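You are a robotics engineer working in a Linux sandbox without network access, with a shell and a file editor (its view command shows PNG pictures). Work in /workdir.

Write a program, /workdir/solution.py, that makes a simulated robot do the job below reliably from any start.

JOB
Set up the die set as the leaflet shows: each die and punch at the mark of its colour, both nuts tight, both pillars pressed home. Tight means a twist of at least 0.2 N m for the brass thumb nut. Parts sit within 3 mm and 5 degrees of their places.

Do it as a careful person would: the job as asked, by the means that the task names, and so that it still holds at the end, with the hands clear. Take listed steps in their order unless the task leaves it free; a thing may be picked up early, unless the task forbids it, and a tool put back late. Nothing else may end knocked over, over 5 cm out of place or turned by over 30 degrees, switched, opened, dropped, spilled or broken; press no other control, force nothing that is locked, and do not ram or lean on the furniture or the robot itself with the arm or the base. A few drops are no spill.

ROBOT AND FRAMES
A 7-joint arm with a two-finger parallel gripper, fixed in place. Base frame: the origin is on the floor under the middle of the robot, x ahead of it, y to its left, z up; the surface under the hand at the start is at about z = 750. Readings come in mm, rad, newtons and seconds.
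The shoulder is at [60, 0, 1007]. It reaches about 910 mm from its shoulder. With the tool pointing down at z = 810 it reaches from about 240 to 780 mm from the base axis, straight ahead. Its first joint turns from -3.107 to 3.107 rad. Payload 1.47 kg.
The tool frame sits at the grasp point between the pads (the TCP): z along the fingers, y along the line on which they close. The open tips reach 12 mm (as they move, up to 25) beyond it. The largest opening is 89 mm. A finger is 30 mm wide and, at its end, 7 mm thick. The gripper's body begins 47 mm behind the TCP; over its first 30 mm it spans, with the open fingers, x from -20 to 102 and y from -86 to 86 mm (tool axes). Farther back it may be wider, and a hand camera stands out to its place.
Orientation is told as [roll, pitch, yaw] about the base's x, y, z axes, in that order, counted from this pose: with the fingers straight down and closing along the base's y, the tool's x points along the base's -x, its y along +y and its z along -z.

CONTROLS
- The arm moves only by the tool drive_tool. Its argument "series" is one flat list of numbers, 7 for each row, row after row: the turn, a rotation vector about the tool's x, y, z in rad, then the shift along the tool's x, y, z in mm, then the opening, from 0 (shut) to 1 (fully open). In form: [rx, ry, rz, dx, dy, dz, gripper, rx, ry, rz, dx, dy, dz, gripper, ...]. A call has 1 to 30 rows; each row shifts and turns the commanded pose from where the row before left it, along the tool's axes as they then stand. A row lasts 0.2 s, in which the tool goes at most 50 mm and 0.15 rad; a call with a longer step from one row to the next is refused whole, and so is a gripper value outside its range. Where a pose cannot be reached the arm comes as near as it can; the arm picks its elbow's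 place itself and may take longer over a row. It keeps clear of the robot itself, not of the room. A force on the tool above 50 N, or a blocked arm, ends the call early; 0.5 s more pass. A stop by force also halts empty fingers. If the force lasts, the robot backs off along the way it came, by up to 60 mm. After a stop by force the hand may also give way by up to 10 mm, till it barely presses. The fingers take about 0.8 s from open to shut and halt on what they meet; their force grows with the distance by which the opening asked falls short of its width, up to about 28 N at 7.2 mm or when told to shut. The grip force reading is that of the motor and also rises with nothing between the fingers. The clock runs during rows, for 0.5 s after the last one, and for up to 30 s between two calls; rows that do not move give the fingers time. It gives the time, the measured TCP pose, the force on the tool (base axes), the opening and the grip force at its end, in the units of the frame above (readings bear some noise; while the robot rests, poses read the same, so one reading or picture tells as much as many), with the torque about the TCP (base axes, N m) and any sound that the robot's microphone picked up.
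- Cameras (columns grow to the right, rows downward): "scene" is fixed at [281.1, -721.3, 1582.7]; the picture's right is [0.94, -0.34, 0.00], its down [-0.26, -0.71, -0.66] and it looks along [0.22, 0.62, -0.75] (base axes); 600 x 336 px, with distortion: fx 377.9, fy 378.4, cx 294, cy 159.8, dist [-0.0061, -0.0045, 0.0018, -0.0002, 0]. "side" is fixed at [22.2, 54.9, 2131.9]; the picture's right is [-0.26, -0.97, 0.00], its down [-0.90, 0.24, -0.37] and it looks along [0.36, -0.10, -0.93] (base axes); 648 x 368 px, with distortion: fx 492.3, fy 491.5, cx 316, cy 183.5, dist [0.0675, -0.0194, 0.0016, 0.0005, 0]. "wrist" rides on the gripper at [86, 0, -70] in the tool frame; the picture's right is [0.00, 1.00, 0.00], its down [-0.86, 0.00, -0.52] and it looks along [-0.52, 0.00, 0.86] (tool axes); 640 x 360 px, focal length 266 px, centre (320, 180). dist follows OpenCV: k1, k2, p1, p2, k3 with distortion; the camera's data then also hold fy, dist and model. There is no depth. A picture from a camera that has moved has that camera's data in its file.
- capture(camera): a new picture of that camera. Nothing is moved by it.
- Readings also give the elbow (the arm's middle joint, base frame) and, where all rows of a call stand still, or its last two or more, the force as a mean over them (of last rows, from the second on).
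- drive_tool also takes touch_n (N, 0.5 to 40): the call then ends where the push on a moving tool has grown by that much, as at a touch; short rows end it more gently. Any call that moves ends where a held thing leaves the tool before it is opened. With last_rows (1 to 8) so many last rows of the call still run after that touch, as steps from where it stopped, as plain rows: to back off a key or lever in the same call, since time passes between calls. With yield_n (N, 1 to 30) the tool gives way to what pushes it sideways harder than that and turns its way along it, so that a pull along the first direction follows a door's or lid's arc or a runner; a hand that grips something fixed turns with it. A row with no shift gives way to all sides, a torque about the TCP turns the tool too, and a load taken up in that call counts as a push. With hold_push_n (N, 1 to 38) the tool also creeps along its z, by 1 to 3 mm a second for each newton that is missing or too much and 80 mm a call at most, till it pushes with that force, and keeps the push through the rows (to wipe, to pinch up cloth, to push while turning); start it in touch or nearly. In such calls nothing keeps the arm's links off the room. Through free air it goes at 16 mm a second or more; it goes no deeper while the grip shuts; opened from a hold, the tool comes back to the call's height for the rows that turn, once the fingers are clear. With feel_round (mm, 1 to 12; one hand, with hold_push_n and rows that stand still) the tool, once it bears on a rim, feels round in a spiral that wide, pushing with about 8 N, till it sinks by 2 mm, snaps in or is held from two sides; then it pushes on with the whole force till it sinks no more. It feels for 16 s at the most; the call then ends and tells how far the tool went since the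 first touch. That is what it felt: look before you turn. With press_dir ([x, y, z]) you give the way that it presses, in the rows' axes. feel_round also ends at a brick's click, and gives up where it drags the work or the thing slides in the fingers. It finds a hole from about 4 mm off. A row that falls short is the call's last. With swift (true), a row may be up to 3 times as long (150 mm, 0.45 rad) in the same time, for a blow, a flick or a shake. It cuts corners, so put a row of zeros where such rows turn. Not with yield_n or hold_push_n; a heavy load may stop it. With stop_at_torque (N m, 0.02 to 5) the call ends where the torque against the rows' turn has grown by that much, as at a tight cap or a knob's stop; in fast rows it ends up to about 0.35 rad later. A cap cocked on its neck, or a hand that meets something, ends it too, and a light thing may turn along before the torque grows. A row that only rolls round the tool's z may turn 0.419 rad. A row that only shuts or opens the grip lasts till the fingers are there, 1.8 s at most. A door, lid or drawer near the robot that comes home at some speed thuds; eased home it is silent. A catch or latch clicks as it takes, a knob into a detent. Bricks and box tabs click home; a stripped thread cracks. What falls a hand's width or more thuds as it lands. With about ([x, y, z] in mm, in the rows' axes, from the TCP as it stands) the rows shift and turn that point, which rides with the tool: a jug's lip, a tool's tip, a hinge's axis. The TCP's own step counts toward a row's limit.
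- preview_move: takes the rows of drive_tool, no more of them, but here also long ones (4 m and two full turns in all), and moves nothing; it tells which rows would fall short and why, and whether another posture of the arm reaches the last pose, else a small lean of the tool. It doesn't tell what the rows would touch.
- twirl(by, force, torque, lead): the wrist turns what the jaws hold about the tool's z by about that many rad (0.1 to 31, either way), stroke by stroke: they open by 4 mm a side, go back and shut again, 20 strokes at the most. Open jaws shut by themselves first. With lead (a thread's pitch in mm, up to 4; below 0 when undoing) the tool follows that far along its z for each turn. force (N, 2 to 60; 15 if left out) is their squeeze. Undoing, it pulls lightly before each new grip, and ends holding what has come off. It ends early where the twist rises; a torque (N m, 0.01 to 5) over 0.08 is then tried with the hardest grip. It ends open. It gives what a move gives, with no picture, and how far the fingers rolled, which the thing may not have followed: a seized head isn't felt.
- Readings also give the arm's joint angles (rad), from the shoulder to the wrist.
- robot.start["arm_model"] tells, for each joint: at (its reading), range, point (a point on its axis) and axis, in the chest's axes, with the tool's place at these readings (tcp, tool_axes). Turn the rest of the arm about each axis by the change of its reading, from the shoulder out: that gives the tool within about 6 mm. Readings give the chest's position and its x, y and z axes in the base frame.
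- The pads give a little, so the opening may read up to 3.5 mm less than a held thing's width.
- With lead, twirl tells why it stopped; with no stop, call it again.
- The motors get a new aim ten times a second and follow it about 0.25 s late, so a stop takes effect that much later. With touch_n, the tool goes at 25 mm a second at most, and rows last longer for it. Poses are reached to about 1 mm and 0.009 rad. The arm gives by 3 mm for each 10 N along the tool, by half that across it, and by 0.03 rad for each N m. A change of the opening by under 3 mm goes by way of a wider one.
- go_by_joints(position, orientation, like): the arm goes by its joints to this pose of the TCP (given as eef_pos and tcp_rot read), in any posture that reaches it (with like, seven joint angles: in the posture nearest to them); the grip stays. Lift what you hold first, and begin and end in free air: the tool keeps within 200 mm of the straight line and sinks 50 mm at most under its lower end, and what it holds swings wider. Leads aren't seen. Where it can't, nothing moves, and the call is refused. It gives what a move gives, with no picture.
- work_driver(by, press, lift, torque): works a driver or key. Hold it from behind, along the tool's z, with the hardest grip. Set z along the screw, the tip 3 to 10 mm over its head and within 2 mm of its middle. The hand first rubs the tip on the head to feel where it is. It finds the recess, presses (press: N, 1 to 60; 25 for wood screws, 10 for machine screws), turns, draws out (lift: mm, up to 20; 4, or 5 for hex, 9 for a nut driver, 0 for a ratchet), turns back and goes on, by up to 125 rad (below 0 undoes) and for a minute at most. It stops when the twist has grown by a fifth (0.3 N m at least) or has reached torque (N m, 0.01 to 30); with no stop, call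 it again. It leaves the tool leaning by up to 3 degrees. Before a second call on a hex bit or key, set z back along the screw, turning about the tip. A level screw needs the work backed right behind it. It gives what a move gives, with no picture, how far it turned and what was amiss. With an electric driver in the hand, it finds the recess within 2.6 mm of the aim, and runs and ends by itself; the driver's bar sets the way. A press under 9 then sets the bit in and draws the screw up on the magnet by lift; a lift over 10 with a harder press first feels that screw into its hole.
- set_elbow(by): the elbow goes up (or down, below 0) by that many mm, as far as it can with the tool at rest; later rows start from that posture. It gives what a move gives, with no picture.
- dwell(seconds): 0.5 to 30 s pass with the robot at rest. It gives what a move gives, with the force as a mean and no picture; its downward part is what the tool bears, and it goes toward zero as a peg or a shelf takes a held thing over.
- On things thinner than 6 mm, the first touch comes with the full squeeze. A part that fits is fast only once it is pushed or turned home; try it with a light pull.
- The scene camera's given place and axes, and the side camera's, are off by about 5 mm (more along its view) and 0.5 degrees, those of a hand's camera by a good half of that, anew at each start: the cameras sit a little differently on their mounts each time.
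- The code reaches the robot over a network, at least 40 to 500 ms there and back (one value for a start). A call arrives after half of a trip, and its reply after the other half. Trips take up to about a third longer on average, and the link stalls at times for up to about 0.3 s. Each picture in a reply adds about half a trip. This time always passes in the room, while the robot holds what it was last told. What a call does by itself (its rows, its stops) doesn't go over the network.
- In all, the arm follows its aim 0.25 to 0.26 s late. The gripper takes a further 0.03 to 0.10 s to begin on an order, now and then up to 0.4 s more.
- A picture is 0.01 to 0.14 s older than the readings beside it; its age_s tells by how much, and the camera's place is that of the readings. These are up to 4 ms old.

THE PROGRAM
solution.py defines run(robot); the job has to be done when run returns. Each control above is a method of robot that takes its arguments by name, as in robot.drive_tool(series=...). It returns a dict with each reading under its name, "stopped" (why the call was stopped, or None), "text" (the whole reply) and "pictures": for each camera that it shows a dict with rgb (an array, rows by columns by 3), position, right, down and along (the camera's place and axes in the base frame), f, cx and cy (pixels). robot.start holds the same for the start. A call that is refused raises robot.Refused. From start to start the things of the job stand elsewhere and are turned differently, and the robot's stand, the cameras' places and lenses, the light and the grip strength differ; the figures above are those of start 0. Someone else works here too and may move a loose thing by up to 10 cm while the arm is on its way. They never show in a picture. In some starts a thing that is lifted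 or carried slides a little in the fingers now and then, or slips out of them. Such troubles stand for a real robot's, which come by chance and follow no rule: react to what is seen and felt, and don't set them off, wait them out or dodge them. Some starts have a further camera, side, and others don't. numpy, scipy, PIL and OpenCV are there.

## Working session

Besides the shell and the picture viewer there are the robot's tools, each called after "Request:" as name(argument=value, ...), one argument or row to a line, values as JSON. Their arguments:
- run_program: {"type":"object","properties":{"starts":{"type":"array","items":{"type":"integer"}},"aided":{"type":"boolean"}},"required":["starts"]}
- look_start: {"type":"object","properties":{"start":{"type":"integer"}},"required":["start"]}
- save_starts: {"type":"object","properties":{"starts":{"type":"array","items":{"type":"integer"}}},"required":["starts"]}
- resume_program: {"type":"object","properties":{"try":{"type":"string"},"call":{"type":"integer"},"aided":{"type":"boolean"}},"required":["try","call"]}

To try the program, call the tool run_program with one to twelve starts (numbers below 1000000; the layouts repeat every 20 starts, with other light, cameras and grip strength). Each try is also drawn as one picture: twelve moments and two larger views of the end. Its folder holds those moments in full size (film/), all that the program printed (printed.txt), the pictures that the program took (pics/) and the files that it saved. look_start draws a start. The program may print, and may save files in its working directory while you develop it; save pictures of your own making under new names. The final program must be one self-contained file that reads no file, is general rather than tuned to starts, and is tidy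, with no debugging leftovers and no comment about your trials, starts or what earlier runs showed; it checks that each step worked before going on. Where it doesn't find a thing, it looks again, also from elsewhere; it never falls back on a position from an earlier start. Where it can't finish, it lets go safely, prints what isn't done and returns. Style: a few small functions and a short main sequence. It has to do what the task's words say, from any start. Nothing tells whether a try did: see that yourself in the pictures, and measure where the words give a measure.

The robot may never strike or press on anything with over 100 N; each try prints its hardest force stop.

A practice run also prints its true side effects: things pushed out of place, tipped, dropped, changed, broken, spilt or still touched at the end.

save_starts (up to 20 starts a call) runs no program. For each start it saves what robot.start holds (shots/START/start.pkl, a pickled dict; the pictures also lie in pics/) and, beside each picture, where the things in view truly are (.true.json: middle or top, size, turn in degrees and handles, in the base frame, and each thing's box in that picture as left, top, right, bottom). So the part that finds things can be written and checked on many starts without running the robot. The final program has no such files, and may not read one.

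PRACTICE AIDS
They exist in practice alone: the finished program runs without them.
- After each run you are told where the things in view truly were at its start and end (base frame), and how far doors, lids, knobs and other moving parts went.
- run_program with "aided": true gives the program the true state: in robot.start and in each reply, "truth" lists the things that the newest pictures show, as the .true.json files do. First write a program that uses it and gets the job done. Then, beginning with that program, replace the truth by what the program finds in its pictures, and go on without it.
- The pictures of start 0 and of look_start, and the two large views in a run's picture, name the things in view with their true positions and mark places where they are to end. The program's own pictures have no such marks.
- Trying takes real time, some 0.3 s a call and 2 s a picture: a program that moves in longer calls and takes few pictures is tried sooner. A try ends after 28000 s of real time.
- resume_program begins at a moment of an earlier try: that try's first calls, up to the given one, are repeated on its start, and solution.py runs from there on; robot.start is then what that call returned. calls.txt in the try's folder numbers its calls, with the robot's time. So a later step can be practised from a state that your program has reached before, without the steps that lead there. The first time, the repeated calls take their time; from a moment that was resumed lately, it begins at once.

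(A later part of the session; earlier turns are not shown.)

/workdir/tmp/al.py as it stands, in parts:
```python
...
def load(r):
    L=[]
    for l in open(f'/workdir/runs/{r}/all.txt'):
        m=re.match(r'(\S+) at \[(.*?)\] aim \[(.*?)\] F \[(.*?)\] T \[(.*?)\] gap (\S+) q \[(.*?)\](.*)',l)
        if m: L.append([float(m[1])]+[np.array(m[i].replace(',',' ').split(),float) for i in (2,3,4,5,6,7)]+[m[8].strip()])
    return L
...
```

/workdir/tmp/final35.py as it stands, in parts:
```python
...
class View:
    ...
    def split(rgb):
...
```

Request:
run_program(
  starts=[180,181,182,185,187,174,176,178,179,173,177,172],
  aided=false,
)

```text
start 180: the program ran to its end; ended at 2483 s after 1032 calls; force stops 0; side effects: none; picture: runs/035_start180/film.png
truly, at the start (base frame, mm): red die middle [478.0, 194.0, 777.0], turned 62.0 degrees; stripper sleeve middle [748.0, 326.0, 762.0], turned -49.0 degrees; red punch middle [666.0, 170.0, 771.0], turned -23.0 degrees; yellow die middle [488.0, 75.0, 777.0], turned -6.0 degrees; stripper sleeve middle [742.0, 113.0, 774.0], turned 130.0 degrees; yellow punch middle [581.0, 328.0, 776.0], turned -116.0 degrees; green die middle [430.0, 251.0, 762.0], turned 90.0 degrees; stripper sleeve middle [644.0, 221.0, 774.0], turned -15.0 degrees; green punch middle [673.0, 104.0, 788.0], turned 75.0 degrees; blue die middle [544.0, 159.0, 777.0], turned -168.0 degrees; stripper sleeve middle [684.0, 317.0, 762.0], turned 65.0 degrees; blue punch middle [697.0, 215.0, 788.0], turned -90.0 degrees; guide plate middle [524.0, -377.0, 778.0], turned -90.0 degrees; spacer ring middle [432.0, -378.0, 759.0], turned 30.0 degrees; spacer ring middle [446.0, -164.0, 759.0], turned -55.0 degrees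; striker plate middle [524.0, -95.0, 791.0], turned -90.0 degrees
truly, at the end (base frame, mm): red die middle [662.0, -42.0, 783.0], turned 6.0 degrees; stripper sleeve middle [662.0, -77.0, 828.0], turned -179.0 degrees; red punch middle [662.0, -41.0, 827.0], turned -114.0 degrees; yellow die middle [663.0, -78.0, 783.0], turned -98.0 degrees; stripper sleeve middle [662.0, -41.0, 828.0], turned 21.0 degrees; yellow punch middle [661.0, -77.0, 827.0], turned -9.0 degrees; green die middle [662.0, -113.0, 783.0], turned 103.0 degrees; stripper sleeve middle [662.0, -113.0, 828.0], turned -97.0 degrees; green punch middle [662.0, -113.0, 827.0], turned 11.0 degrees; blue die middle [662.0, -149.0, 783.0], turned 115.0 degrees; stripper sleeve middle [662.0, -149.0, 828.0], turned -101.0 degrees; blue punch middle [662.0, -149.0, 827.0], turned -170.0 degrees; guide plate middle [662.0, -95.0, 812.0], turned -90.0 degrees; spacer ring middle [662.0, -184.0, 795.0], turned -68.0 degrees; spacer ring middle [663.0, -8.0, 795.0], turned -149.0 degrees; striker plate middle [662.0, -95.0, 875.0], turned -90.0 degrees
yellow punch: stopped in row 19: the held thing left the tool; the commanded pose is now the measured one
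The die set is put together.

start 181: the program ran to its end; ended at 2010 s after 1012 calls; force stops 0; side effects: none; picture: runs/035_start181/film.png
truly, at the start (base frame, mm): red die middle [474.0, 359.0, 777.0], turned 79.0 degrees; stripper sleeve middle [499.0, 476.0, 762.0], turned -96.0 degrees; red punch middle [629.0, 327.0, 771.0], turned 14.0 degrees; yellow die middle [441.0, 245.0, 762.0], turned -89.0 degrees; stripper sleeve middle [738.0, 399.0, 774.0], turned -175.0 degrees; yellow punch middle [690.0, 452.0, 788.0], turned -54.0 degrees; green die middle [580.0, 450.0, 777.0], turned -83.0 degrees; stripper sleeve middle [446.0, 86.0, 762.0], turned 119.0 degrees; green punch middle [673.0, 258.0, 788.0], turned -36.0 degrees; blue die middle [508.0, 315.0, 777.0], turned -74.0 degrees; stripper sleeve middle [440.0, 313.0, 762.0], turned 156.0 degrees; blue punch middle [675.0, 362.0, 788.0], turned 28.0 degrees; guide plate middle [524.0, -227.0, 778.0], turned -90.0 degrees; spacer ring middle [442.0, -40.0, 759.0], turned 94.0 degrees; spacer ring middle [747.0, -98.0, 771.0], turned 93.0 degrees; striker plate middle [524.0, 55.0, 791.0], turned -90.0 degrees
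truly, at the end (base frame, mm): red die middle [662.0, 109.0, 783.0], turned -5.0 degrees; stripper sleeve middle [662.0, 73.0, 828.0], turned 89.0 degrees; red punch middle [662.0, 109.0, 827.0], turned 150.0 degrees; yellow die middle [662.0, 73.0, 783.0], turned -171.0 degrees; stripper sleeve middle [662.0, 1.0, 828.0], turned 103.0 degrees; yellow punch middle [662.0, 73.0, 827.0], turned -137.0 degrees; green die middle [662.0, 37.0, 783.0], turned -166.0 degrees; green punch middle [662.0, 37.0, 827.0], turned -111.0 degrees; blue die middle [662.0, 1.0, 783.0], turned 1.0 degrees; stripper sleeve middle [662.0, 108.0, 828.0], turned 67.0 degrees; blue punch middle [662.0, 1.0, 827.0], turned 76.0 degrees; guide plate middle [662.0, 54.0, 812.0], turned -90.0 degrees; spacer ring middle [662.0, 144.0, 795.0], turned 25.0 degrees; striker plate middle [663.0, 55.0, 875.0], turned -90.0 degrees; brass thumb nut middle [662.0, 143.0, 823.0], turned -76.0 degrees; guide pillar middle [662.0, 177.0, 826.0], turned 159.0 degrees
sleeve: the grip missed
The die set is put together.

start 182: the program ran to its end; ended at 2787 s after 1312 calls; force stops 0; side effects: none; picture: runs/035_start182/film.png
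truly, at the start (base frame, mm): red die middle [475.0, 277.0, 777.0], turned 166.0 degrees; stripper sleeve middle [675.0, 425.0, 762.0], turned -78.0 degrees; red punch middle [697.0, 260.0, 788.0], turned -90.0 degrees; yellow die middle [442.0, 150.0, 765.0], turned -163.0 degrees; stripper sleeve middle [743.0, 213.0, 774.0], turned -44.0 degrees; yellow punch middle [578.0, 419.0, 776.0], turned 93.0 degrees; green die middle [481.0, 378.0, 777.0], turned -146.0 degrees; stripper sleeve middle [473.0, 316.0, 774.0], turned -93.0 degrees; green punch middle [697.0, 205.0, 788.0], turned -90.0 degrees; blue die middle [527.0, 260.0, 777.0], turned -90.0 degrees; stripper sleeve middle [781.0, 411.0, 762.0], turned -123.0 degrees; blue punch middle [697.0, 315.0, 788.0], turned -90.0 degrees; guide plate middle [524.0, -277.0, 778.0], turned -90.0 degrees; spacer ring middle [767.0, -225.0, 759.0], turned 37.0 degrees; spacer ring middle [446.0, -167.0, 759.0], turned 8.0 degrees; striker plate middle [524.0, 5.0, 791.0], turned -90.0 degrees
truly, at the end (base frame, mm): red die middle [663.0, 59.0, 783.0], turned 166.0 degrees; stripper sleeve middle [662.0, -13.0, 828.0], turned 134.0 degrees; red punch middle [662.0, 59.0, 827.0], turned -110.0 degrees; yellow die middle [662.0, 23.0, 783.0], turned 117.0 degrees; stripper sleeve middle [662.0, 59.0, 828.0], turned -129.0 degrees; yellow punch middle [662.0, 23.0, 827.0], turned 16.0 degrees; green die middle [662.0, -13.0, 783.0], turned 131.0 degrees; stripper sleeve middle [662.0, -49.0, 828.0], turned -6.0 degrees; green punch middle [662.0, -13.0, 827.0], turned -163.0 degrees; blue die middle [662.0, -49.0, 783.0], turned -167.0 degrees; stripper sleeve middle [662.0, 23.0, 828.0], turned 120.0 degrees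; blue punch middle [662.0, -49.0, 827.0], turned 175.0 degrees; guide plate middle [662.0, 6.0, 812.0], turned -90.0 degrees; spacer ring middle [662.0, -83.0, 795.0], turned -42.0 degrees; striker plate middle [662.0, 5.0, 875.0], turned 90.0 degrees; brass thumb nut middle [662.0, 93.0, 823.0], turned -176.0 degrees
red die: stopped in row 1: the held thing left the tool; the commanded pose is now the measured one
nut: stopped in row 9: the held thing left the tool; the commanded pose is now the measured one
nut: stopped in row 21: the held thing left the tool; the commanded pose is now the measured one
The die set is put together.

start 185: the program ran to its end; ended at 2233 s after 972 calls; force stops 0; side effects: none; picture: runs/035_start185/film.png
truly, at the start (base frame, mm): red die middle [567.0, 248.0, 777.0], turned -16.0 degrees; stripper sleeve middle [738.0, 252.0, 774.0], turned -138.0 degrees; red punch middle [645.0, 166.0, 771.0], turned 62.0 degrees; yellow die middle [499.0, 127.0, 777.0], turned 105.0 degrees; stripper sleeve middle [581.0, 41.0, 774.0], turned 98.0 degrees; yellow punch middle [587.0, 299.0, 788.0], turned 102.0 degrees; green die middle [544.0, 388.0, 765.0], turned 166.0 degrees; stripper sleeve middle [769.0, 299.0, 762.0], turned 5.0 degrees; green punch middle [730.0, 134.0, 788.0], turned 17.0 degrees; blue die middle [431.0, 225.0, 762.0], turned 90.0 degrees; stripper sleeve middle [725.0, 367.0, 762.0], turned -100.0 degrees; blue punch middle [658.0, 278.0, 788.0], turned 45.0 degrees; guide plate middle [524.0, -327.0, 778.0], turned -90.0 degrees; spacer ring middle [731.0, -242.0, 771.0], turned -177.0 degrees; spacer ring middle [445.0, -341.0, 759.0], turned 84.0 degrees; striker plate middle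 [524.0, -45.0, 791.0], turned -90.0 degrees
truly, at the end (base frame, mm): red die middle [662.0, 8.0, 783.0], turned -78.0 degrees; stripper sleeve middle [662.0, -27.0, 828.0], turned 149.0 degrees; red punch middle [662.0, 9.0, 827.0], turned 170.0 degrees; yellow die middle [662.0, -27.0, 783.0], turned 24.0 degrees; stripper sleeve middle [661.0, -63.0, 828.0], turned 42.0 degrees; yellow punch middle [662.0, -27.0, 827.0], turned 17.0 degrees; green die middle [662.0, -63.0, 783.0], turned 86.0 degrees; stripper sleeve middle [662.0, 8.0, 828.0], turned -61.0 degrees; green punch middle [662.0, -63.0, 827.0], turned -66.0 degrees; blue die middle [662.0, -99.0, 783.0], turned 82.0 degrees; stripper sleeve middle [662.0, -99.0, 828.0], turned 99.0 degrees; blue punch middle [662.0, -99.0, 827.0], turned -26.0 degrees; guide plate middle [662.0, -45.0, 812.0], turned -90.0 degrees; spacer ring middle [662.0, -133.0, 795.0], turned 158.0 degrees; spacer ring middle [662.0, 43.0, 795.0], turned 32.0 degrees; striker plate middle [662.0, -45.0, 875.0], turned 90.0 degrees
The die set is put together.

start 187: the program ran to its end; ended at 2624 s after 1129 calls; force stops 0; side effects: none; picture: runs/035_start187/film.png
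truly, at the start (base frame, mm): red die middle [527.0, 315.0, 777.0], turned -90.0 degrees; stripper sleeve middle [429.0, 211.0, 762.0], turned -80.0 degrees; red punch middle [697.0, 260.0, 788.0], turned -90.0 degrees; yellow die middle [498.0, 218.0, 777.0], turned -110.0 degrees; stripper sleeve middle [683.0, 422.0, 760.0], turned -177.0 degrees; yellow punch middle [775.0, 408.0, 759.0], turned -57.0 degrees; green die middle [544.0, 432.0, 763.0], turned -180.0 degrees; stripper sleeve middle [447.0, 62.0, 762.0], turned -113.0 degrees; green punch middle [691.0, 181.0, 788.0], turned -11.0 degrees; blue die middle [433.0, 279.0, 762.0], turned 90.0 degrees; stripper sleeve middle [645.0, 385.0, 774.0], turned -7.0 degrees; blue punch middle [753.0, 323.0, 788.0], turned -150.0 degrees; guide plate middle [524.0, -277.0, 778.0], turned -90.0 degrees; spacer ring middle [737.0, -231.0, 771.0], turned -88.0 degrees; spacer ring middle [575.0, -276.0, 771.0], turned 116.0 degrees; striker plate middle [431.0, -42.0, 781.0], turned 20.0 degrees
truly, at the end (base frame, mm): red die middle [662.0, 59.0, 783.0], turned -149.0 degrees; stripper sleeve middle [662.0, 23.0, 828.0], turned -157.0 degrees; red punch middle [662.0, 59.0, 827.0], turned 171.0 degrees; yellow die middle [662.0, 23.0, 783.0], turned 172.0 degrees; stripper sleeve middle [663.0, -49.0, 828.0], turned -87.0 degrees; yellow punch middle [663.0, 23.0, 827.0], turned -101.0 degrees; stripper sleeve middle [662.0, 59.0, 828.0], turned 174.0 degrees; green punch middle [662.0, -13.0, 827.0], turned 45.0 degrees; blue die middle [662.0, -49.0, 783.0], turned -56.0 degrees; stripper sleeve middle [663.0, -13.0, 828.0], turned -119.0 degrees; blue punch middle [662.0, -49.0, 827.0], turned -94.0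 degrees; guide plate middle [662.0, 5.0, 812.0], turned -90.0 degrees; spacer ring middle [662.0, 92.0, 795.0], turned -11.0 degrees; spacer ring middle [663.0, -83.0, 795.0], turned 34.0 degrees; striker plate middle [663.0, 5.0, 875.0], turned -90.0 degrees; brass thumb nut middle [662.0, -83.0, 823.0], turned 88.0 degrees
sleeve: the grip missed
The die set is put together.

start 174: the program ran to its end; ended at 2076 s after 938 calls; force stops 0; side effects: none; picture: runs/035_start174/film.png
truly, at the start (base frame, mm): red die middle [515.0, 325.0, 777.0], turned -104.0 degrees; stripper sleeve middle [426.0, 125.0, 762.0], turned -107.0 degrees; red punch middle [737.0, 250.0, 771.0], turned -169.0 degrees; yellow die middle [433.0, 205.0, 763.0], turned 90.0 degrees; stripper sleeve middle [752.0, 371.0, 774.0], turned -43.0 degrees; yellow punch middle [590.0, 416.0, 776.0], turned 31.0 degrees; green die middle [523.0, 390.0, 777.0], turned -65.0 degrees; stripper sleeve middle [450.0, 301.0, 760.0], turned -90.0 degrees; green punch middle [738.0, 191.0, 788.0], turned 21.0 degrees; blue die middle [553.0, 271.0, 777.0], turned -138.0 degrees; stripper sleeve middle [427.0, 286.0, 762.0], turned -174.0 degrees; blue punch middle [669.0, 309.0, 788.0], turned -63.0 degrees; guide plate middle [524.0, -277.0, 778.0], turned -90.0 degrees; spacer ring middle [441.0, -114.0, 759.0], turned -93.0 degrees; spacer ring middle [654.0, -267.0, 771.0], turned 81.0 degrees; striker plate middle [444.0, -11.0, 781.0], turned -12.0 degrees
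truly, at the end (base frame, mm): red die middle [662.0, 59.0, 783.0], turned 178.0 degrees; stripper sleeve middle [662.0, 23.0, 828.0], turned 176.0 degrees; red punch middle [662.0, 58.0, 827.0], turned 22.0 degrees; yellow die middle [662.0, 23.0, 783.0], turned 67.0 degrees; stripper sleeve middle [662.0, 59.0, 828.0], turned 4.0 degrees; yellow punch middle [662.0, 23.0, 827.0], turned -49.0 degrees; green die middle [663.0, -13.0, 783.0], turned -148.0 degrees; stripper sleeve middle [662.0, -49.0, 828.0], turned -56.0 degrees; green punch middle [662.0, -13.0, 827.0], turned -64.0 degrees; blue die middle [662.0, -49.0, 783.0], turned 140.0 degrees; stripper sleeve middle [662.0, -13.0, 828.0], turned 99.0 degrees; blue punch middle [662.0, -49.0, 827.0], turned -148.0 degrees; guide plate middle [662.0, 5.0, 812.0], turned -90.0 degrees; spacer ring middle [662.0, -84.0, 795.0], turned 11.0 degrees; spacer ring middle [662.0, 94.0, 795.0], turned -13.0 degrees; striker plate middle [662.0, 5.0, 875.0], turned -90.0 degrees
The die set is put together.

start 176: the program ran to its end; ended at 2281 s after 1202 calls; force stops 0; side effects: none; picture: runs/035_start176/film.png
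truly, at the start (base frame, mm): red die middle [527.0, 265.0, 777.0], turned -90.0 degrees; stripper sleeve middle [476.0, -38.0, 774.0], turned -102.0 degrees; red punch middle [697.0, 210.0, 788.0], turned -90.0 degrees; yellow die middle [430.0, 162.0, 765.0], turned 24.0 degrees; stripper sleeve middle [775.0, 334.0, 762.0], turned 152.0 degrees; yellow punch middle [620.0, 331.0, 788.0], turned 41.0 degrees; green die middle [450.0, 283.0, 765.0], turned -156.0 degrees; stripper sleeve middle [575.0, 134.0, 774.0], turned -88.0 degrees; green punch middle [675.0, 132.0, 788.0], turned -61.0 degrees; blue die middle [552.0, 212.0, 777.0], turned 90.0 degrees; stripper sleeve middle [667.0, 379.0, 760.0], turned 4.0 degrees; blue punch middle [697.0, 265.0, 788.0], turned -90.0 degrees; guide plate middle [524.0, -327.0, 778.0], turned -90.0 degrees; spacer ring middle [773.0, -307.0, 759.0], turned -168.0 degrees; spacer ring middle [659.0, -275.0, 771.0], turned 5.0 degrees; striker plate middle [524.0, -45.0, 791.0], turned -90.0 degrees
truly, at the end (base frame, mm): red die middle [662.0, 8.0, 783.0], turned -147.0 degrees; stripper sleeve middle [662.0, 9.0, 828.0], turned 174.0 degrees; red punch middle [662.0, 9.0, 827.0], turned -82.0 degrees; yellow die middle [662.0, -27.0, 783.0], turned -46.0 degrees; stripper sleeve middle [662.0, -64.0, 828.0], turned 78.0 degrees; yellow punch middle [662.0, -28.0, 827.0], turned -41.0 degrees; green die middle [662.0, -63.0, 783.0], turned 128.0 degrees; stripper sleeve middle [662.0, -27.0, 828.0], turned -72.0 degrees; green punch middle [662.0, -64.0, 827.0], turned -175.0 degrees; blue die middle [662.0, -99.0, 783.0], turned 6.0 degrees; stripper sleeve middle [662.0, -99.0, 828.0], turned 92.0 degrees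; blue punch middle [662.0, -99.0, 827.0], turned 174.0 degrees; guide plate middle [662.0, -45.0, 812.0], turned -90.0 degrees; spacer ring middle [662.0, 43.0, 795.0], turned 147.0 degrees; spacer ring middle [662.0, -133.0, 795.0], turned -65.0 degrees; striker plate middle [663.0, -45.0, 875.0], turned 90.0 degrees
yellow die: stopped in row 7: the held thing left the tool; the commanded pose is now the measured one
blue punch: stopped in row 9: the held thing left the tool; the commanded pose is now the measured one
The die set is put together.

start 178: the program ran to its end; ended at 2407 s after 1187 calls; force stops 0; side effects: none; picture: runs/035_start178/film.png
truly, at the start (base frame, mm): red die middle [527.0, 315.0, 777.0], turned -90.0 degrees; stripper sleeve middle [449.0, 409.0, 762.0], turned -69.0 degrees; red punch middle [763.0, 292.0, 765.0], turned -110.0 degrees; yellow die middle [589.0, 210.0, 777.0], turned 22.0 degrees; stripper sleeve middle [746.0, 24.0, 774.0], turned 22.0 degrees; yellow punch middle [656.0, 429.0, 776.0], turned 78.0 degrees; green die middle [432.0, 363.0, 763.0], turned 91.0 degrees; stripper sleeve middle [563.0, 106.0, 774.0], turned -56.0 degrees; green punch middle [697.0, 205.0, 788.0], turned -90.0 degrees; blue die middle [545.0, 270.0, 777.0], turned 112.0 degrees; stripper sleeve middle [751.0, 421.0, 762.0], turned 72.0 degrees; blue punch middle [751.0, 342.0, 788.0], turned -58.0 degrees; guide plate middle [524.0, -277.0, 778.0], turned -90.0 degrees; spacer ring middle [453.0, -145.0, 759.0], turned 90.0 degrees; spacer ring middle [533.0, -114.0, 771.0], turned -119.0 degrees; striker plate middle [456.0, 153.0, 781.0], turned -84.0 degrees
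truly, at the end (base frame, mm): red die middle [662.0, 59.0, 783.0], turned -147.0 degrees; stripper sleeve middle [662.0, 24.0, 828.0], turned -115.0 degrees; red punch middle [662.0, 60.0, 827.0], turned -149.0 degrees; yellow die middle [662.0, 22.0, 783.0], turned -59.0 degrees; stripper sleeve middle [662.0, 59.0, 828.0], turned 66.0 degrees; yellow punch middle [662.0, 24.0, 827.0], turned 107.0 degrees; green die middle [662.0, -13.0, 783.0], turned 164.0 degrees; stripper sleeve middle [662.0, -13.0, 828.0], turned -167.0 degrees; green punch middle [662.0, -13.0, 827.0], turned -159.0 degrees; blue die middle [662.0, -49.0, 783.0], turned 37.0 degrees; stripper sleeve middle [662.0, -49.0, 828.0], turned -59.0 degrees; blue punch middle [661.0, -49.0, 827.0], turned 8.0 degrees; guide plate middle [662.0, 5.0, 812.0], turned -90.0 degrees; spacer ring middle [662.0, 93.0, 795.0], turned 67.0 degrees; spacer ring middle [662.0, -83.0, 795.0], turned 169.0 degrees; striker plate middle [662.0, 5.0, 875.0], turned -90.0 degrees
guide plate: stopped in row 9: the held thing left the tool; the commanded pose is now the measured one
blue punch: stopped in row 9: the held thing left the tool; the commanded pose is now the measured one
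The die set is put together.

start 179: the program ran to its end; ended at 2337 s after 897 calls; force stops 0; side effects: none; picture: runs/035_start179/film.png
truly, at the start (base frame, mm): red die middle [500.0, 331.0, 777.0], turned 152.0 degrees; stripper sleeve middle [579.0, 175.0, 774.0], turned 162.0 degrees; red punch middle [647.0, 268.0, 771.0], turned -10.0 degrees; yellow die middle [528.0, 181.0, 777.0], turned -48.0 degrees; stripper sleeve middle [443.0, 301.0, 762.0], turned 12.0 degrees; yellow punch middle [741.0, 367.0, 788.0], turned 11.0 degrees; green die middle [627.0, 428.0, 765.0], turned -45.0 degrees; stripper sleeve middle [568.0, 333.0, 774.0], turned 35.0 degrees; green punch middle [670.0, 212.0, 788.0], turned 99.0 degrees; blue die middle [565.0, 244.0, 777.0], turned -117.0 degrees; stripper sleeve middle [569.0, 388.0, 774.0], turned 141.0 degrees; blue punch middle [720.0, 303.0, 788.0], turned 113.0 degrees; guide plate middle [524.0, -277.0, 778.0], turned -90.0 degrees; spacer ring middle [780.0, -216.0, 759.0], turned -148.0 degrees; spacer ring middle [655.0, -219.0, 771.0], turned -117.0 degrees; striker plate middle [444.0, 2.0, 777.0], turned 91.0 degrees
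truly, at the end (base frame, mm): red die middle [662.0, 58.0, 783.0], turned 94.0 degrees; stripper sleeve middle [661.0, -13.0, 828.0], turned 78.0 degrees; red punch middle [662.0, 59.0, 827.0], turned -159.0 degrees; yellow die middle [662.0, 22.0, 783.0], turned -131.0 degrees; stripper sleeve middle [662.0, 23.0, 828.0], turned -57.0 degrees; yellow punch middle [662.0, 23.0, 827.0], turned 47.0 degrees; green die middle [662.0, -13.0, 783.0], turned -131.0 degrees; stripper sleeve middle [662.0, -49.0, 828.0], turned -52.0 degrees; green punch middle [662.0, -13.0, 827.0], turned 20.0 degrees; blue die middle [662.0, -49.0, 783.0], turned 160.0 degrees; stripper sleeve middle [662.0, 59.0, 828.0], turned -128.0 degrees; blue punch middle [662.0, -50.0, 827.0], turned 10.0 degrees; guide plate middle [662.0, 4.0, 812.0], turned -90.0 degrees; spacer ring middle [662.0, 93.0, 795.0], turned -50.0 degrees; spacer ring middle [662.0, -83.0, 795.0], turned 158.0 degrees; striker plate middle [661.0, 5.0, 875.0], turned -90.0 degrees
The die set is put together.

start 173: the program ran to its end; ended at 1920 s after 985 calls; force stops 0; side effects: none; picture: runs/035_start173/film.png
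truly, at the start (base frame, mm): red die middle [527.0, 265.0, 777.0], turned -90.0 degrees; stripper sleeve middle [450.0, 106.0, 762.0], turned 16.0 degrees; red punch middle [633.0, 206.0, 771.0], turned 104.0 degrees; yellow die middle [527.0, 155.0, 777.0], turned -90.0 degrees; stripper sleeve middle [441.0, -21.0, 762.0], turned 142.0 degrees; yellow punch middle [556.0, 314.0, 788.0], turned 12.0 degrees; green die middle [486.0, 297.0, 777.0], turned 85.0 degrees; stripper sleeve middle [671.0, 377.0, 762.0], turned 23.0 degrees; green punch middle [697.0, 155.0, 788.0], turned -90.0 degrees; blue die middle [424.0, 247.0, 765.0], turned 156.0 degrees; stripper sleeve middle [486.0, 378.0, 762.0], turned -100.0 degrees; blue punch middle [697.0, 265.0, 788.0], turned -90.0 degrees; guide plate middle [524.0, -327.0, 778.0], turned -90.0 degrees; spacer ring middle [750.0, -299.0, 771.0], turned -137.0 degrees; spacer ring middle [470.0, -302.0, 771.0], turned 167.0 degrees; striker plate middle [524.0, -45.0, 791.0], turned -90.0 degrees
truly, at the end (base frame, mm): red die middle [662.0, 9.0, 783.0], turned -147.0 degrees; stripper sleeve middle [662.0, -27.0, 828.0], turned 80.0 degrees; red punch middle [662.0, 8.0, 827.0], turned 148.0 degrees; yellow die middle [663.0, -28.0, 783.0], turned -169.0 degrees; stripper sleeve middle [662.0, 9.0, 828.0], turned 58.0 degrees; yellow punch middle [662.0, -27.0, 827.0], turned -66.0 degrees; green die middle [662.0, -64.0, 783.0], turned 6.0 degrees; stripper sleeve middle [662.0, -99.0, 828.0], turned -158.0 degrees; green punch middle [661.0, -63.0, 827.0], turned -162.0 degrees; blue die middle [663.0, -99.0, 783.0], turned 80.0 degrees; stripper sleeve middle [662.0, -63.0, 828.0], turned 89.0 degrees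; blue punch middle [662.0, -99.0, 827.0], turned 165.0 degrees; guide plate middle [662.0, -46.0, 812.0], turned -90.0 degrees; spacer ring middle [661.0, -133.0, 795.0], turned -145.0 degrees; spacer ring middle [662.0, 42.0, 795.0], turned -122.0 degrees; striker plate middle [663.0, -45.0, 875.0], turned -90.0 degrees
striker plate: stopped in row 8: the held thing left the tool; the commanded pose is now the measured one
The die set is put together.

start 177: the program ran to its end; ended at 2334 s after 976 calls; force stops 0; side effects: none; picture: runs/035_start177/film.png
truly, at the start (base frame, mm): red die middle [570.0, 367.0, 777.0], turned -179.0 degrees; stripper sleeve middle [440.0, 205.0, 762.0], turned -175.0 degrees; red punch middle [735.0, 323.0, 771.0], turned 17.0 degrees; yellow die middle [558.0, 243.0, 777.0], turned 110.0 degrees; stripper sleeve middle [483.0, 265.0, 774.0], turned 24.0 degrees; yellow punch middle [744.0, 488.0, 776.0], turned -165.0 degrees; green die middle [498.0, 449.0, 777.0], turned 100.0 degrees; stripper sleeve middle [611.0, 447.0, 774.0], turned -49.0 degrees; green punch middle [725.0, 233.0, 788.0], turned 110.0 degrees; blue die middle [527.0, 310.0, 777.0], turned -90.0 degrees; stripper sleeve middle [440.0, 411.0, 762.0], turned 56.0 degrees; blue punch middle [770.0, 386.0, 776.0], turned -128.0 degrees; guide plate middle [524.0, -227.0, 778.0], turned -90.0 degrees; spacer ring middle [772.0, -160.0, 759.0], turned 90.0 degrees; spacer ring middle [444.0, -165.0, 759.0], turned -135.0 degrees; striker plate middle [444.0, 59.0, 781.0], turned -5.0 degrees
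truly, at the end (base frame, mm): red die middle [662.0, 109.0, 783.0], turned 118.0 degrees; stripper sleeve middle [662.0, 1.0, 828.0], turned -90.0 degrees; red punch middle [662.0, 109.0, 827.0], turned 80.0 degrees; yellow die middle [662.0, 72.0, 783.0], turned 34.0 degrees; stripper sleeve middle [662.0, 109.0, 828.0], turned -66.0 degrees; yellow punch middle [662.0, 73.0, 827.0], turned 86.0 degrees; green die middle [662.0, 37.0, 783.0], turned 24.0 degrees; stripper sleeve middle [662.0, 73.0, 828.0], turned -47.0 degrees; green punch middle [662.0, 37.0, 827.0], turned 14.0 degrees; blue die middle [662.0, 1.0, 783.0], turned -172.0 degrees; stripper sleeve middle [662.0, 37.0, 828.0], turned -24.0 degrees; blue punch middle [662.0, 1.0, 827.0], turned 133.0 degrees; guide plate middle [662.0, 55.0, 812.0], turned -90.0 degrees; spacer ring middle [662.0, -32.0, 795.0], turned -123.0 degrees; spacer ring middle [662.0, 143.0, 795.0], turned 135.0 degrees; striker plate middle [662.0, 55.0, 875.0], turned -90.0 degrees
The die set is put together.

start 172: the program ran to its end; ended at 2157 s after 963 calls; force stops 0; side effects: none; picture: runs/035_start172/film.png
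truly, at the start (base frame, mm): red die middle [527.0, 315.0, 777.0], turned -90.0 degrees; stripper sleeve middle [784.0, 333.0, 760.0], turned -94.0 degrees; red punch middle [660.0, 270.0, 771.0], turned 4.0 degrees; yellow die middle [446.0, 240.0, 765.0], turned -65.0 degrees; stripper sleeve middle [585.0, -38.0, 774.0], turned -1.0 degrees; yellow punch middle [584.0, 371.0, 788.0], turned -105.0 degrees; green die middle [439.0, 335.0, 762.0], turned 89.0 degrees; stripper sleeve middle [663.0, 434.0, 760.0], turned 10.0 degrees; green punch middle [697.0, 205.0, 788.0], turned -90.0 degrees; blue die middle [545.0, 275.0, 777.0], turned 95.0 degrees; stripper sleeve middle [487.0, 207.0, 774.0], turned -5.0 degrees; blue punch middle [697.0, 315.0, 788.0], turned -90.0 degrees; guide plate middle [524.0, -277.0, 778.0], turned -90.0 degrees; spacer ring middle [576.0, -129.0, 771.0], turned -74.0 degrees; spacer ring middle [427.0, -293.0, 759.0], turned -22.0 degrees; striker plate middle [524.0, 5.0, 791.0], turned -90.0 degrees
truly, at the end (base frame, mm): red die middle [663.0, 59.0, 783.0], turned -119.0 degrees; stripper sleeve middle [663.0, 23.0, 828.0], turned 112.0 degrees; red punch middle [662.0, 60.0, 827.0], turned -108.0 degrees; yellow die middle [663.0, 23.0, 783.0], turned -147.0 degrees; stripper sleeve middle [662.0, -49.0, 828.0], turned -88.0 degrees; yellow punch middle [663.0, 24.0, 827.0], turned -32.0 degrees; green die middle [662.0, -13.0, 783.0], turned -94.0 degrees; stripper sleeve middle [662.0, -13.0, 828.0], turned 93.0 degrees; green punch middle [662.0, -13.0, 827.0], turned -16.0 degrees; blue die middle [663.0, -49.0, 783.0], turned 10.0 degrees; stripper sleeve middle [662.0, 59.0, 828.0], turned 79.0 degrees;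 blue punch middle [662.0, -49.0, 827.0], turned -29.0 degrees; guide plate middle [662.0, 5.0, 812.0], turned -90.0 degrees; spacer ring middle [663.0, -83.0, 795.0], turned -146.0 degrees; spacer ring middle [663.0, 93.0, 795.0], turned -112.0 degrees; striker plate middle [663.0, 5.0, 875.0], turned -90.0 degrees
The die set is put together.
```

```bash
cd /workdir && ls runs/035_start180 runs/035_start180/film | head -40; grep -n -i 'twirl' runs/035_start180/calls.txt | cut -c1-400 | head; cat tmp/tr.sh
```

```text
runs/035_start180:
calls.txt
film
film.png
pics
printed.txt
solution.py

runs/035_start180/film:
00_0s.png
01_56s.png
02_105s.png
03_230s.png
04_358s.png
05_548s.png
06_750s.png
07_1058s.png
08_1341s.png
09_1669s.png
10_2058s.png
11_2483s.png
413:413 936.3 s twirl
417:417 1004.5 s twirl
421:421 1039.2 s twirl
477:477 1202.4 s twirl
481:481 1272.2 s twirl
485:485 1290.9 s twirl
#!/bin/bash
# tr.sh run pattern before after
grep -B${3:-4} -A${4:-1} -E "TROUBLE.*$2" runs/$1/log.txt | sed -e 's/ cpu[0-9]* wall[0-9]*//; s/stopped in row \([0-9]*\): the force on the tool changed.*/touch@\1/; s/stopped in row 10: it sank.*; /sank /; s/  */ /g' | cut -c1-170
```

View /workdir/runs/035_start182/film.png

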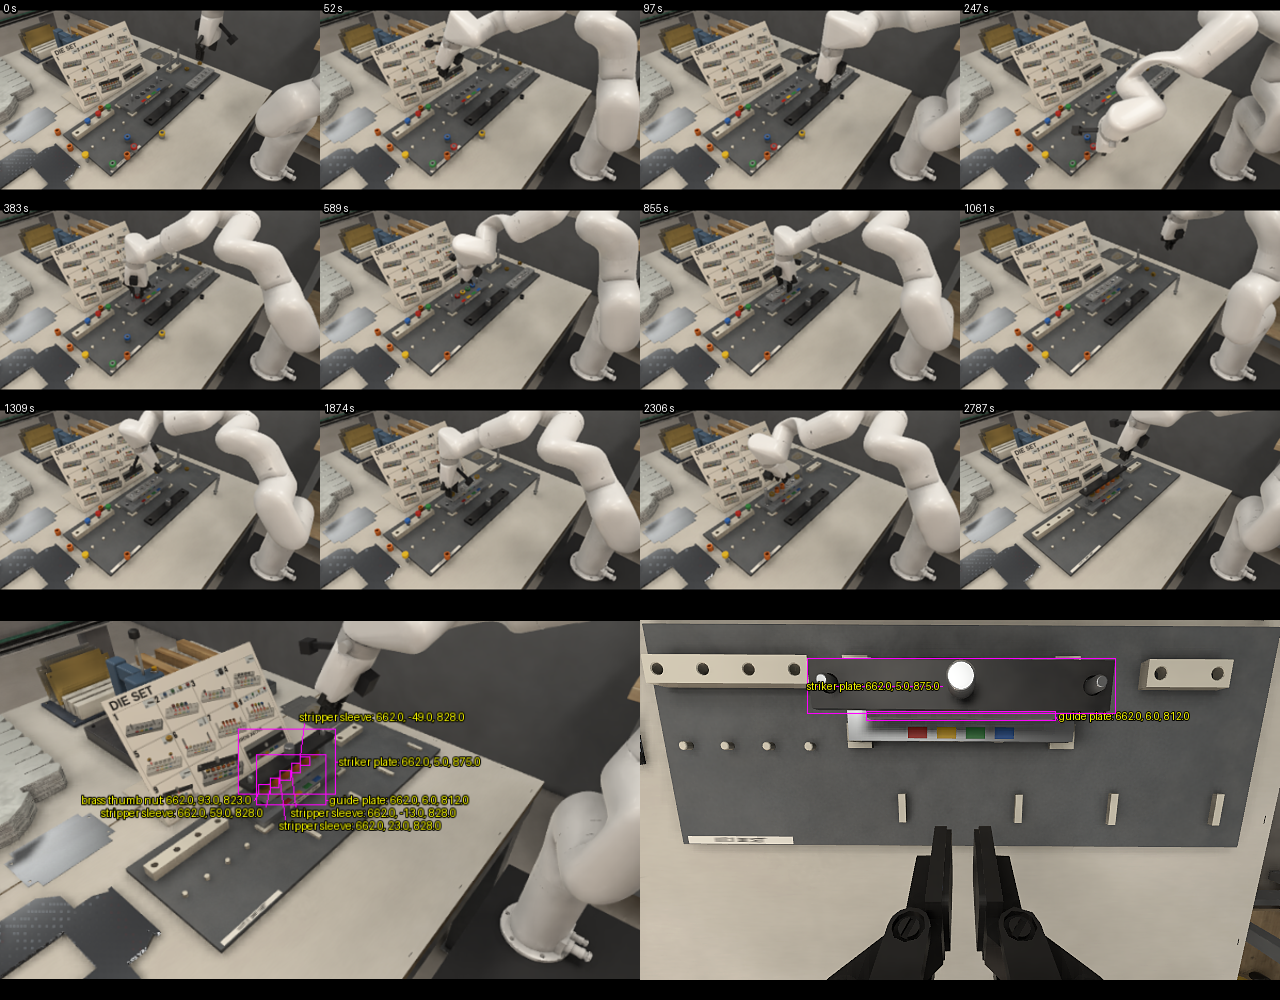

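```bash
cd /workdir; ls runs/035_start180/pics | wc -l; ls runs/035_start180/pics | tail -8; for d in runs/035_*; do echo $d $(grep -c twirl $d/calls.txt) $(ls $d/pics | grep -c png); done; cat runs/035_*/printed.txt | sed 's/stopped in row [0-9]*: //' | sort | uniq -c
```

```text
406
981_wrist.json
981_wrist.png
985_wrist.json
985_wrist.png
988_wrist.json
988_wrist.png
991_wrist.json
991_wrist.png
runs/035_start172 7 176
runs/035_start173 5 192
runs/035_start174 7 176
runs/035_start176 6 246
runs/035_start177 5 189
runs/035_start178 6 237
runs/035_start179 7 173
runs/035_start180 6 203
runs/035_start181 5 199
runs/035_start182 7 272
runs/035_start185 7 181
runs/035_start187 6 225
     12 The die set is put together.
      2 blue punch: the held thing left the tool; the commanded pose is now the measured one
      1 guide plate: the held thing left the tool; the commanded pose is now the measured one
      2 nut: the held thing left the tool; the commanded pose is now the measured one
      1 red die: the held thing left the tool; the commanded pose is now the measured one
      2 sleeve: the grip missed
      1 striker plate: the held thing left the tool; the commanded pose is now the measured one
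      1 yellow die: the held thing left the tool; the commanded pose is now the measured one
      1 yellow punch: the held thing left the tool; the commanded pose is now the measured one
```

```bash
cd /workdir && cat > tmp/mont35.py <<'E'
import glob, json, sys, numpy as np, cv2, re
run=sys.argv[1]
kit={0:-95,1:55,2:5,5:-45,7:5,14:5,16:-45,18:5,19:5,13:-45,17:55,12:5}
tiles=[]
for d in sorted(glob.glob(f'runs/{run}_start*')):
    s=int(d.split('start')[1]); y=kit[s%20]
    fs=sorted(glob.glob(d+'/pics/*_wrist.json'),key=lambda f:int(re.findall(r'(\d+)_wrist',f)[0]))
    best=None
    for f in fs[::-1][4:30]:
        c=json.load(open(f))
        P=np.array([[662,y+150,790],[662,y-150,790],[662,y+135,885],[662,y-135,885],[610,y,780]])-c['position']
        z=P@c['along']
        if (z<30).any(): continue
        u=c['cx']+c['f']*(P@c['right'])/z; v=c['cy']+c['f']*(P@c['down'])/z
        if u.min()>0 and u.max()<640 and v.min()>0 and v.max()<300:
            best=(f,u,v)
            if fs[::-1].index(f)>11: break
    f,u,v=best
    im=cv2.imread(f[:-4]+'png')
    cu,cv=(u.min()+u.max())/2,(v.min()+v.max())/2; w=max(np.ptp(u),np.ptp(v)*2)*1.08
    M=np.array([[w/500,0,cu-w/2],[0,w/500,cv-w/4]])
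    t=cv2.warpAffine(im,M,(500,250),flags=cv2.WARP_INVERSE_MAP|cv2.INTER_CUBIC)
    cv2.putText(t,str(s),(5,20),0,0.7,(0,255,255),2); tiles.append(t)
cv2.imwrite('tmp/m35.png',np.vstack([np.hstack(tiles[i:i+3]) for i in range(0,12,3)]))
E
python3 tmp/mont35.py 035
```

```text
(no output)
```

View /workdir/tmp/m35.png

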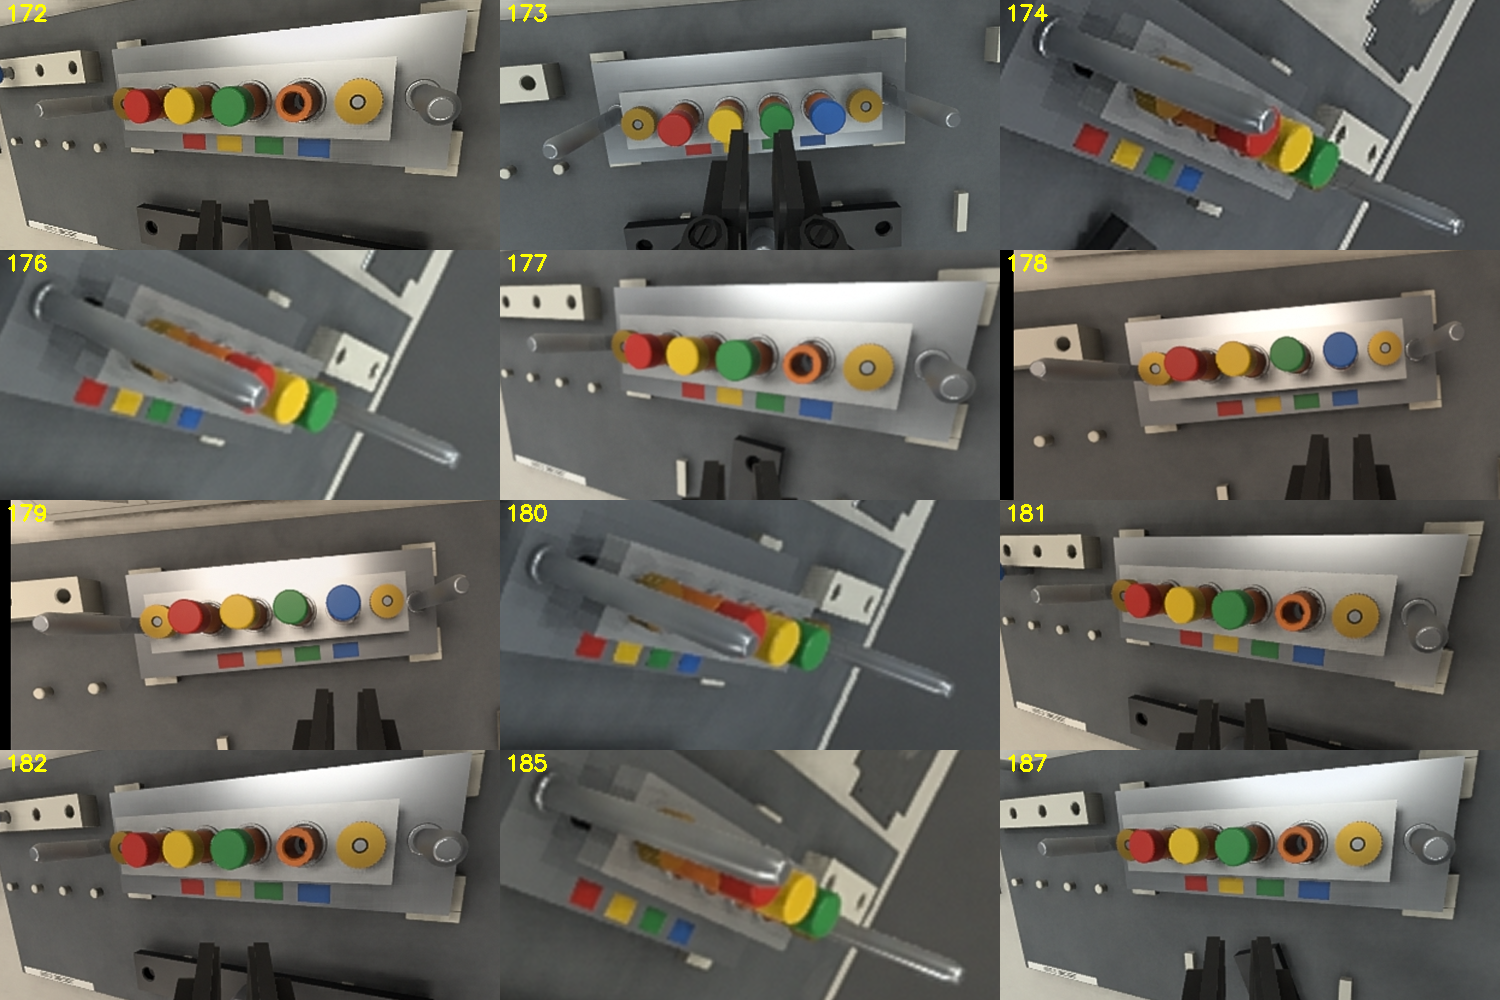

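```bash
cd /workdir && sed -e 's/for f in fs\[::-1\]\[4:30\]:/for f in fs[::-1][4:60]:/' -e "s/if (z<30).any(): continue/if (z<30).any() or abs(c['position'][1]-y)>75 or c['position'][0]<520: continue/" -e 's/index(f)>11/index(f)>16/' tmp/mont35.py > tmp/mont35b.py && python3 tmp/mont35b.py 035
```

```text
(no output)
```

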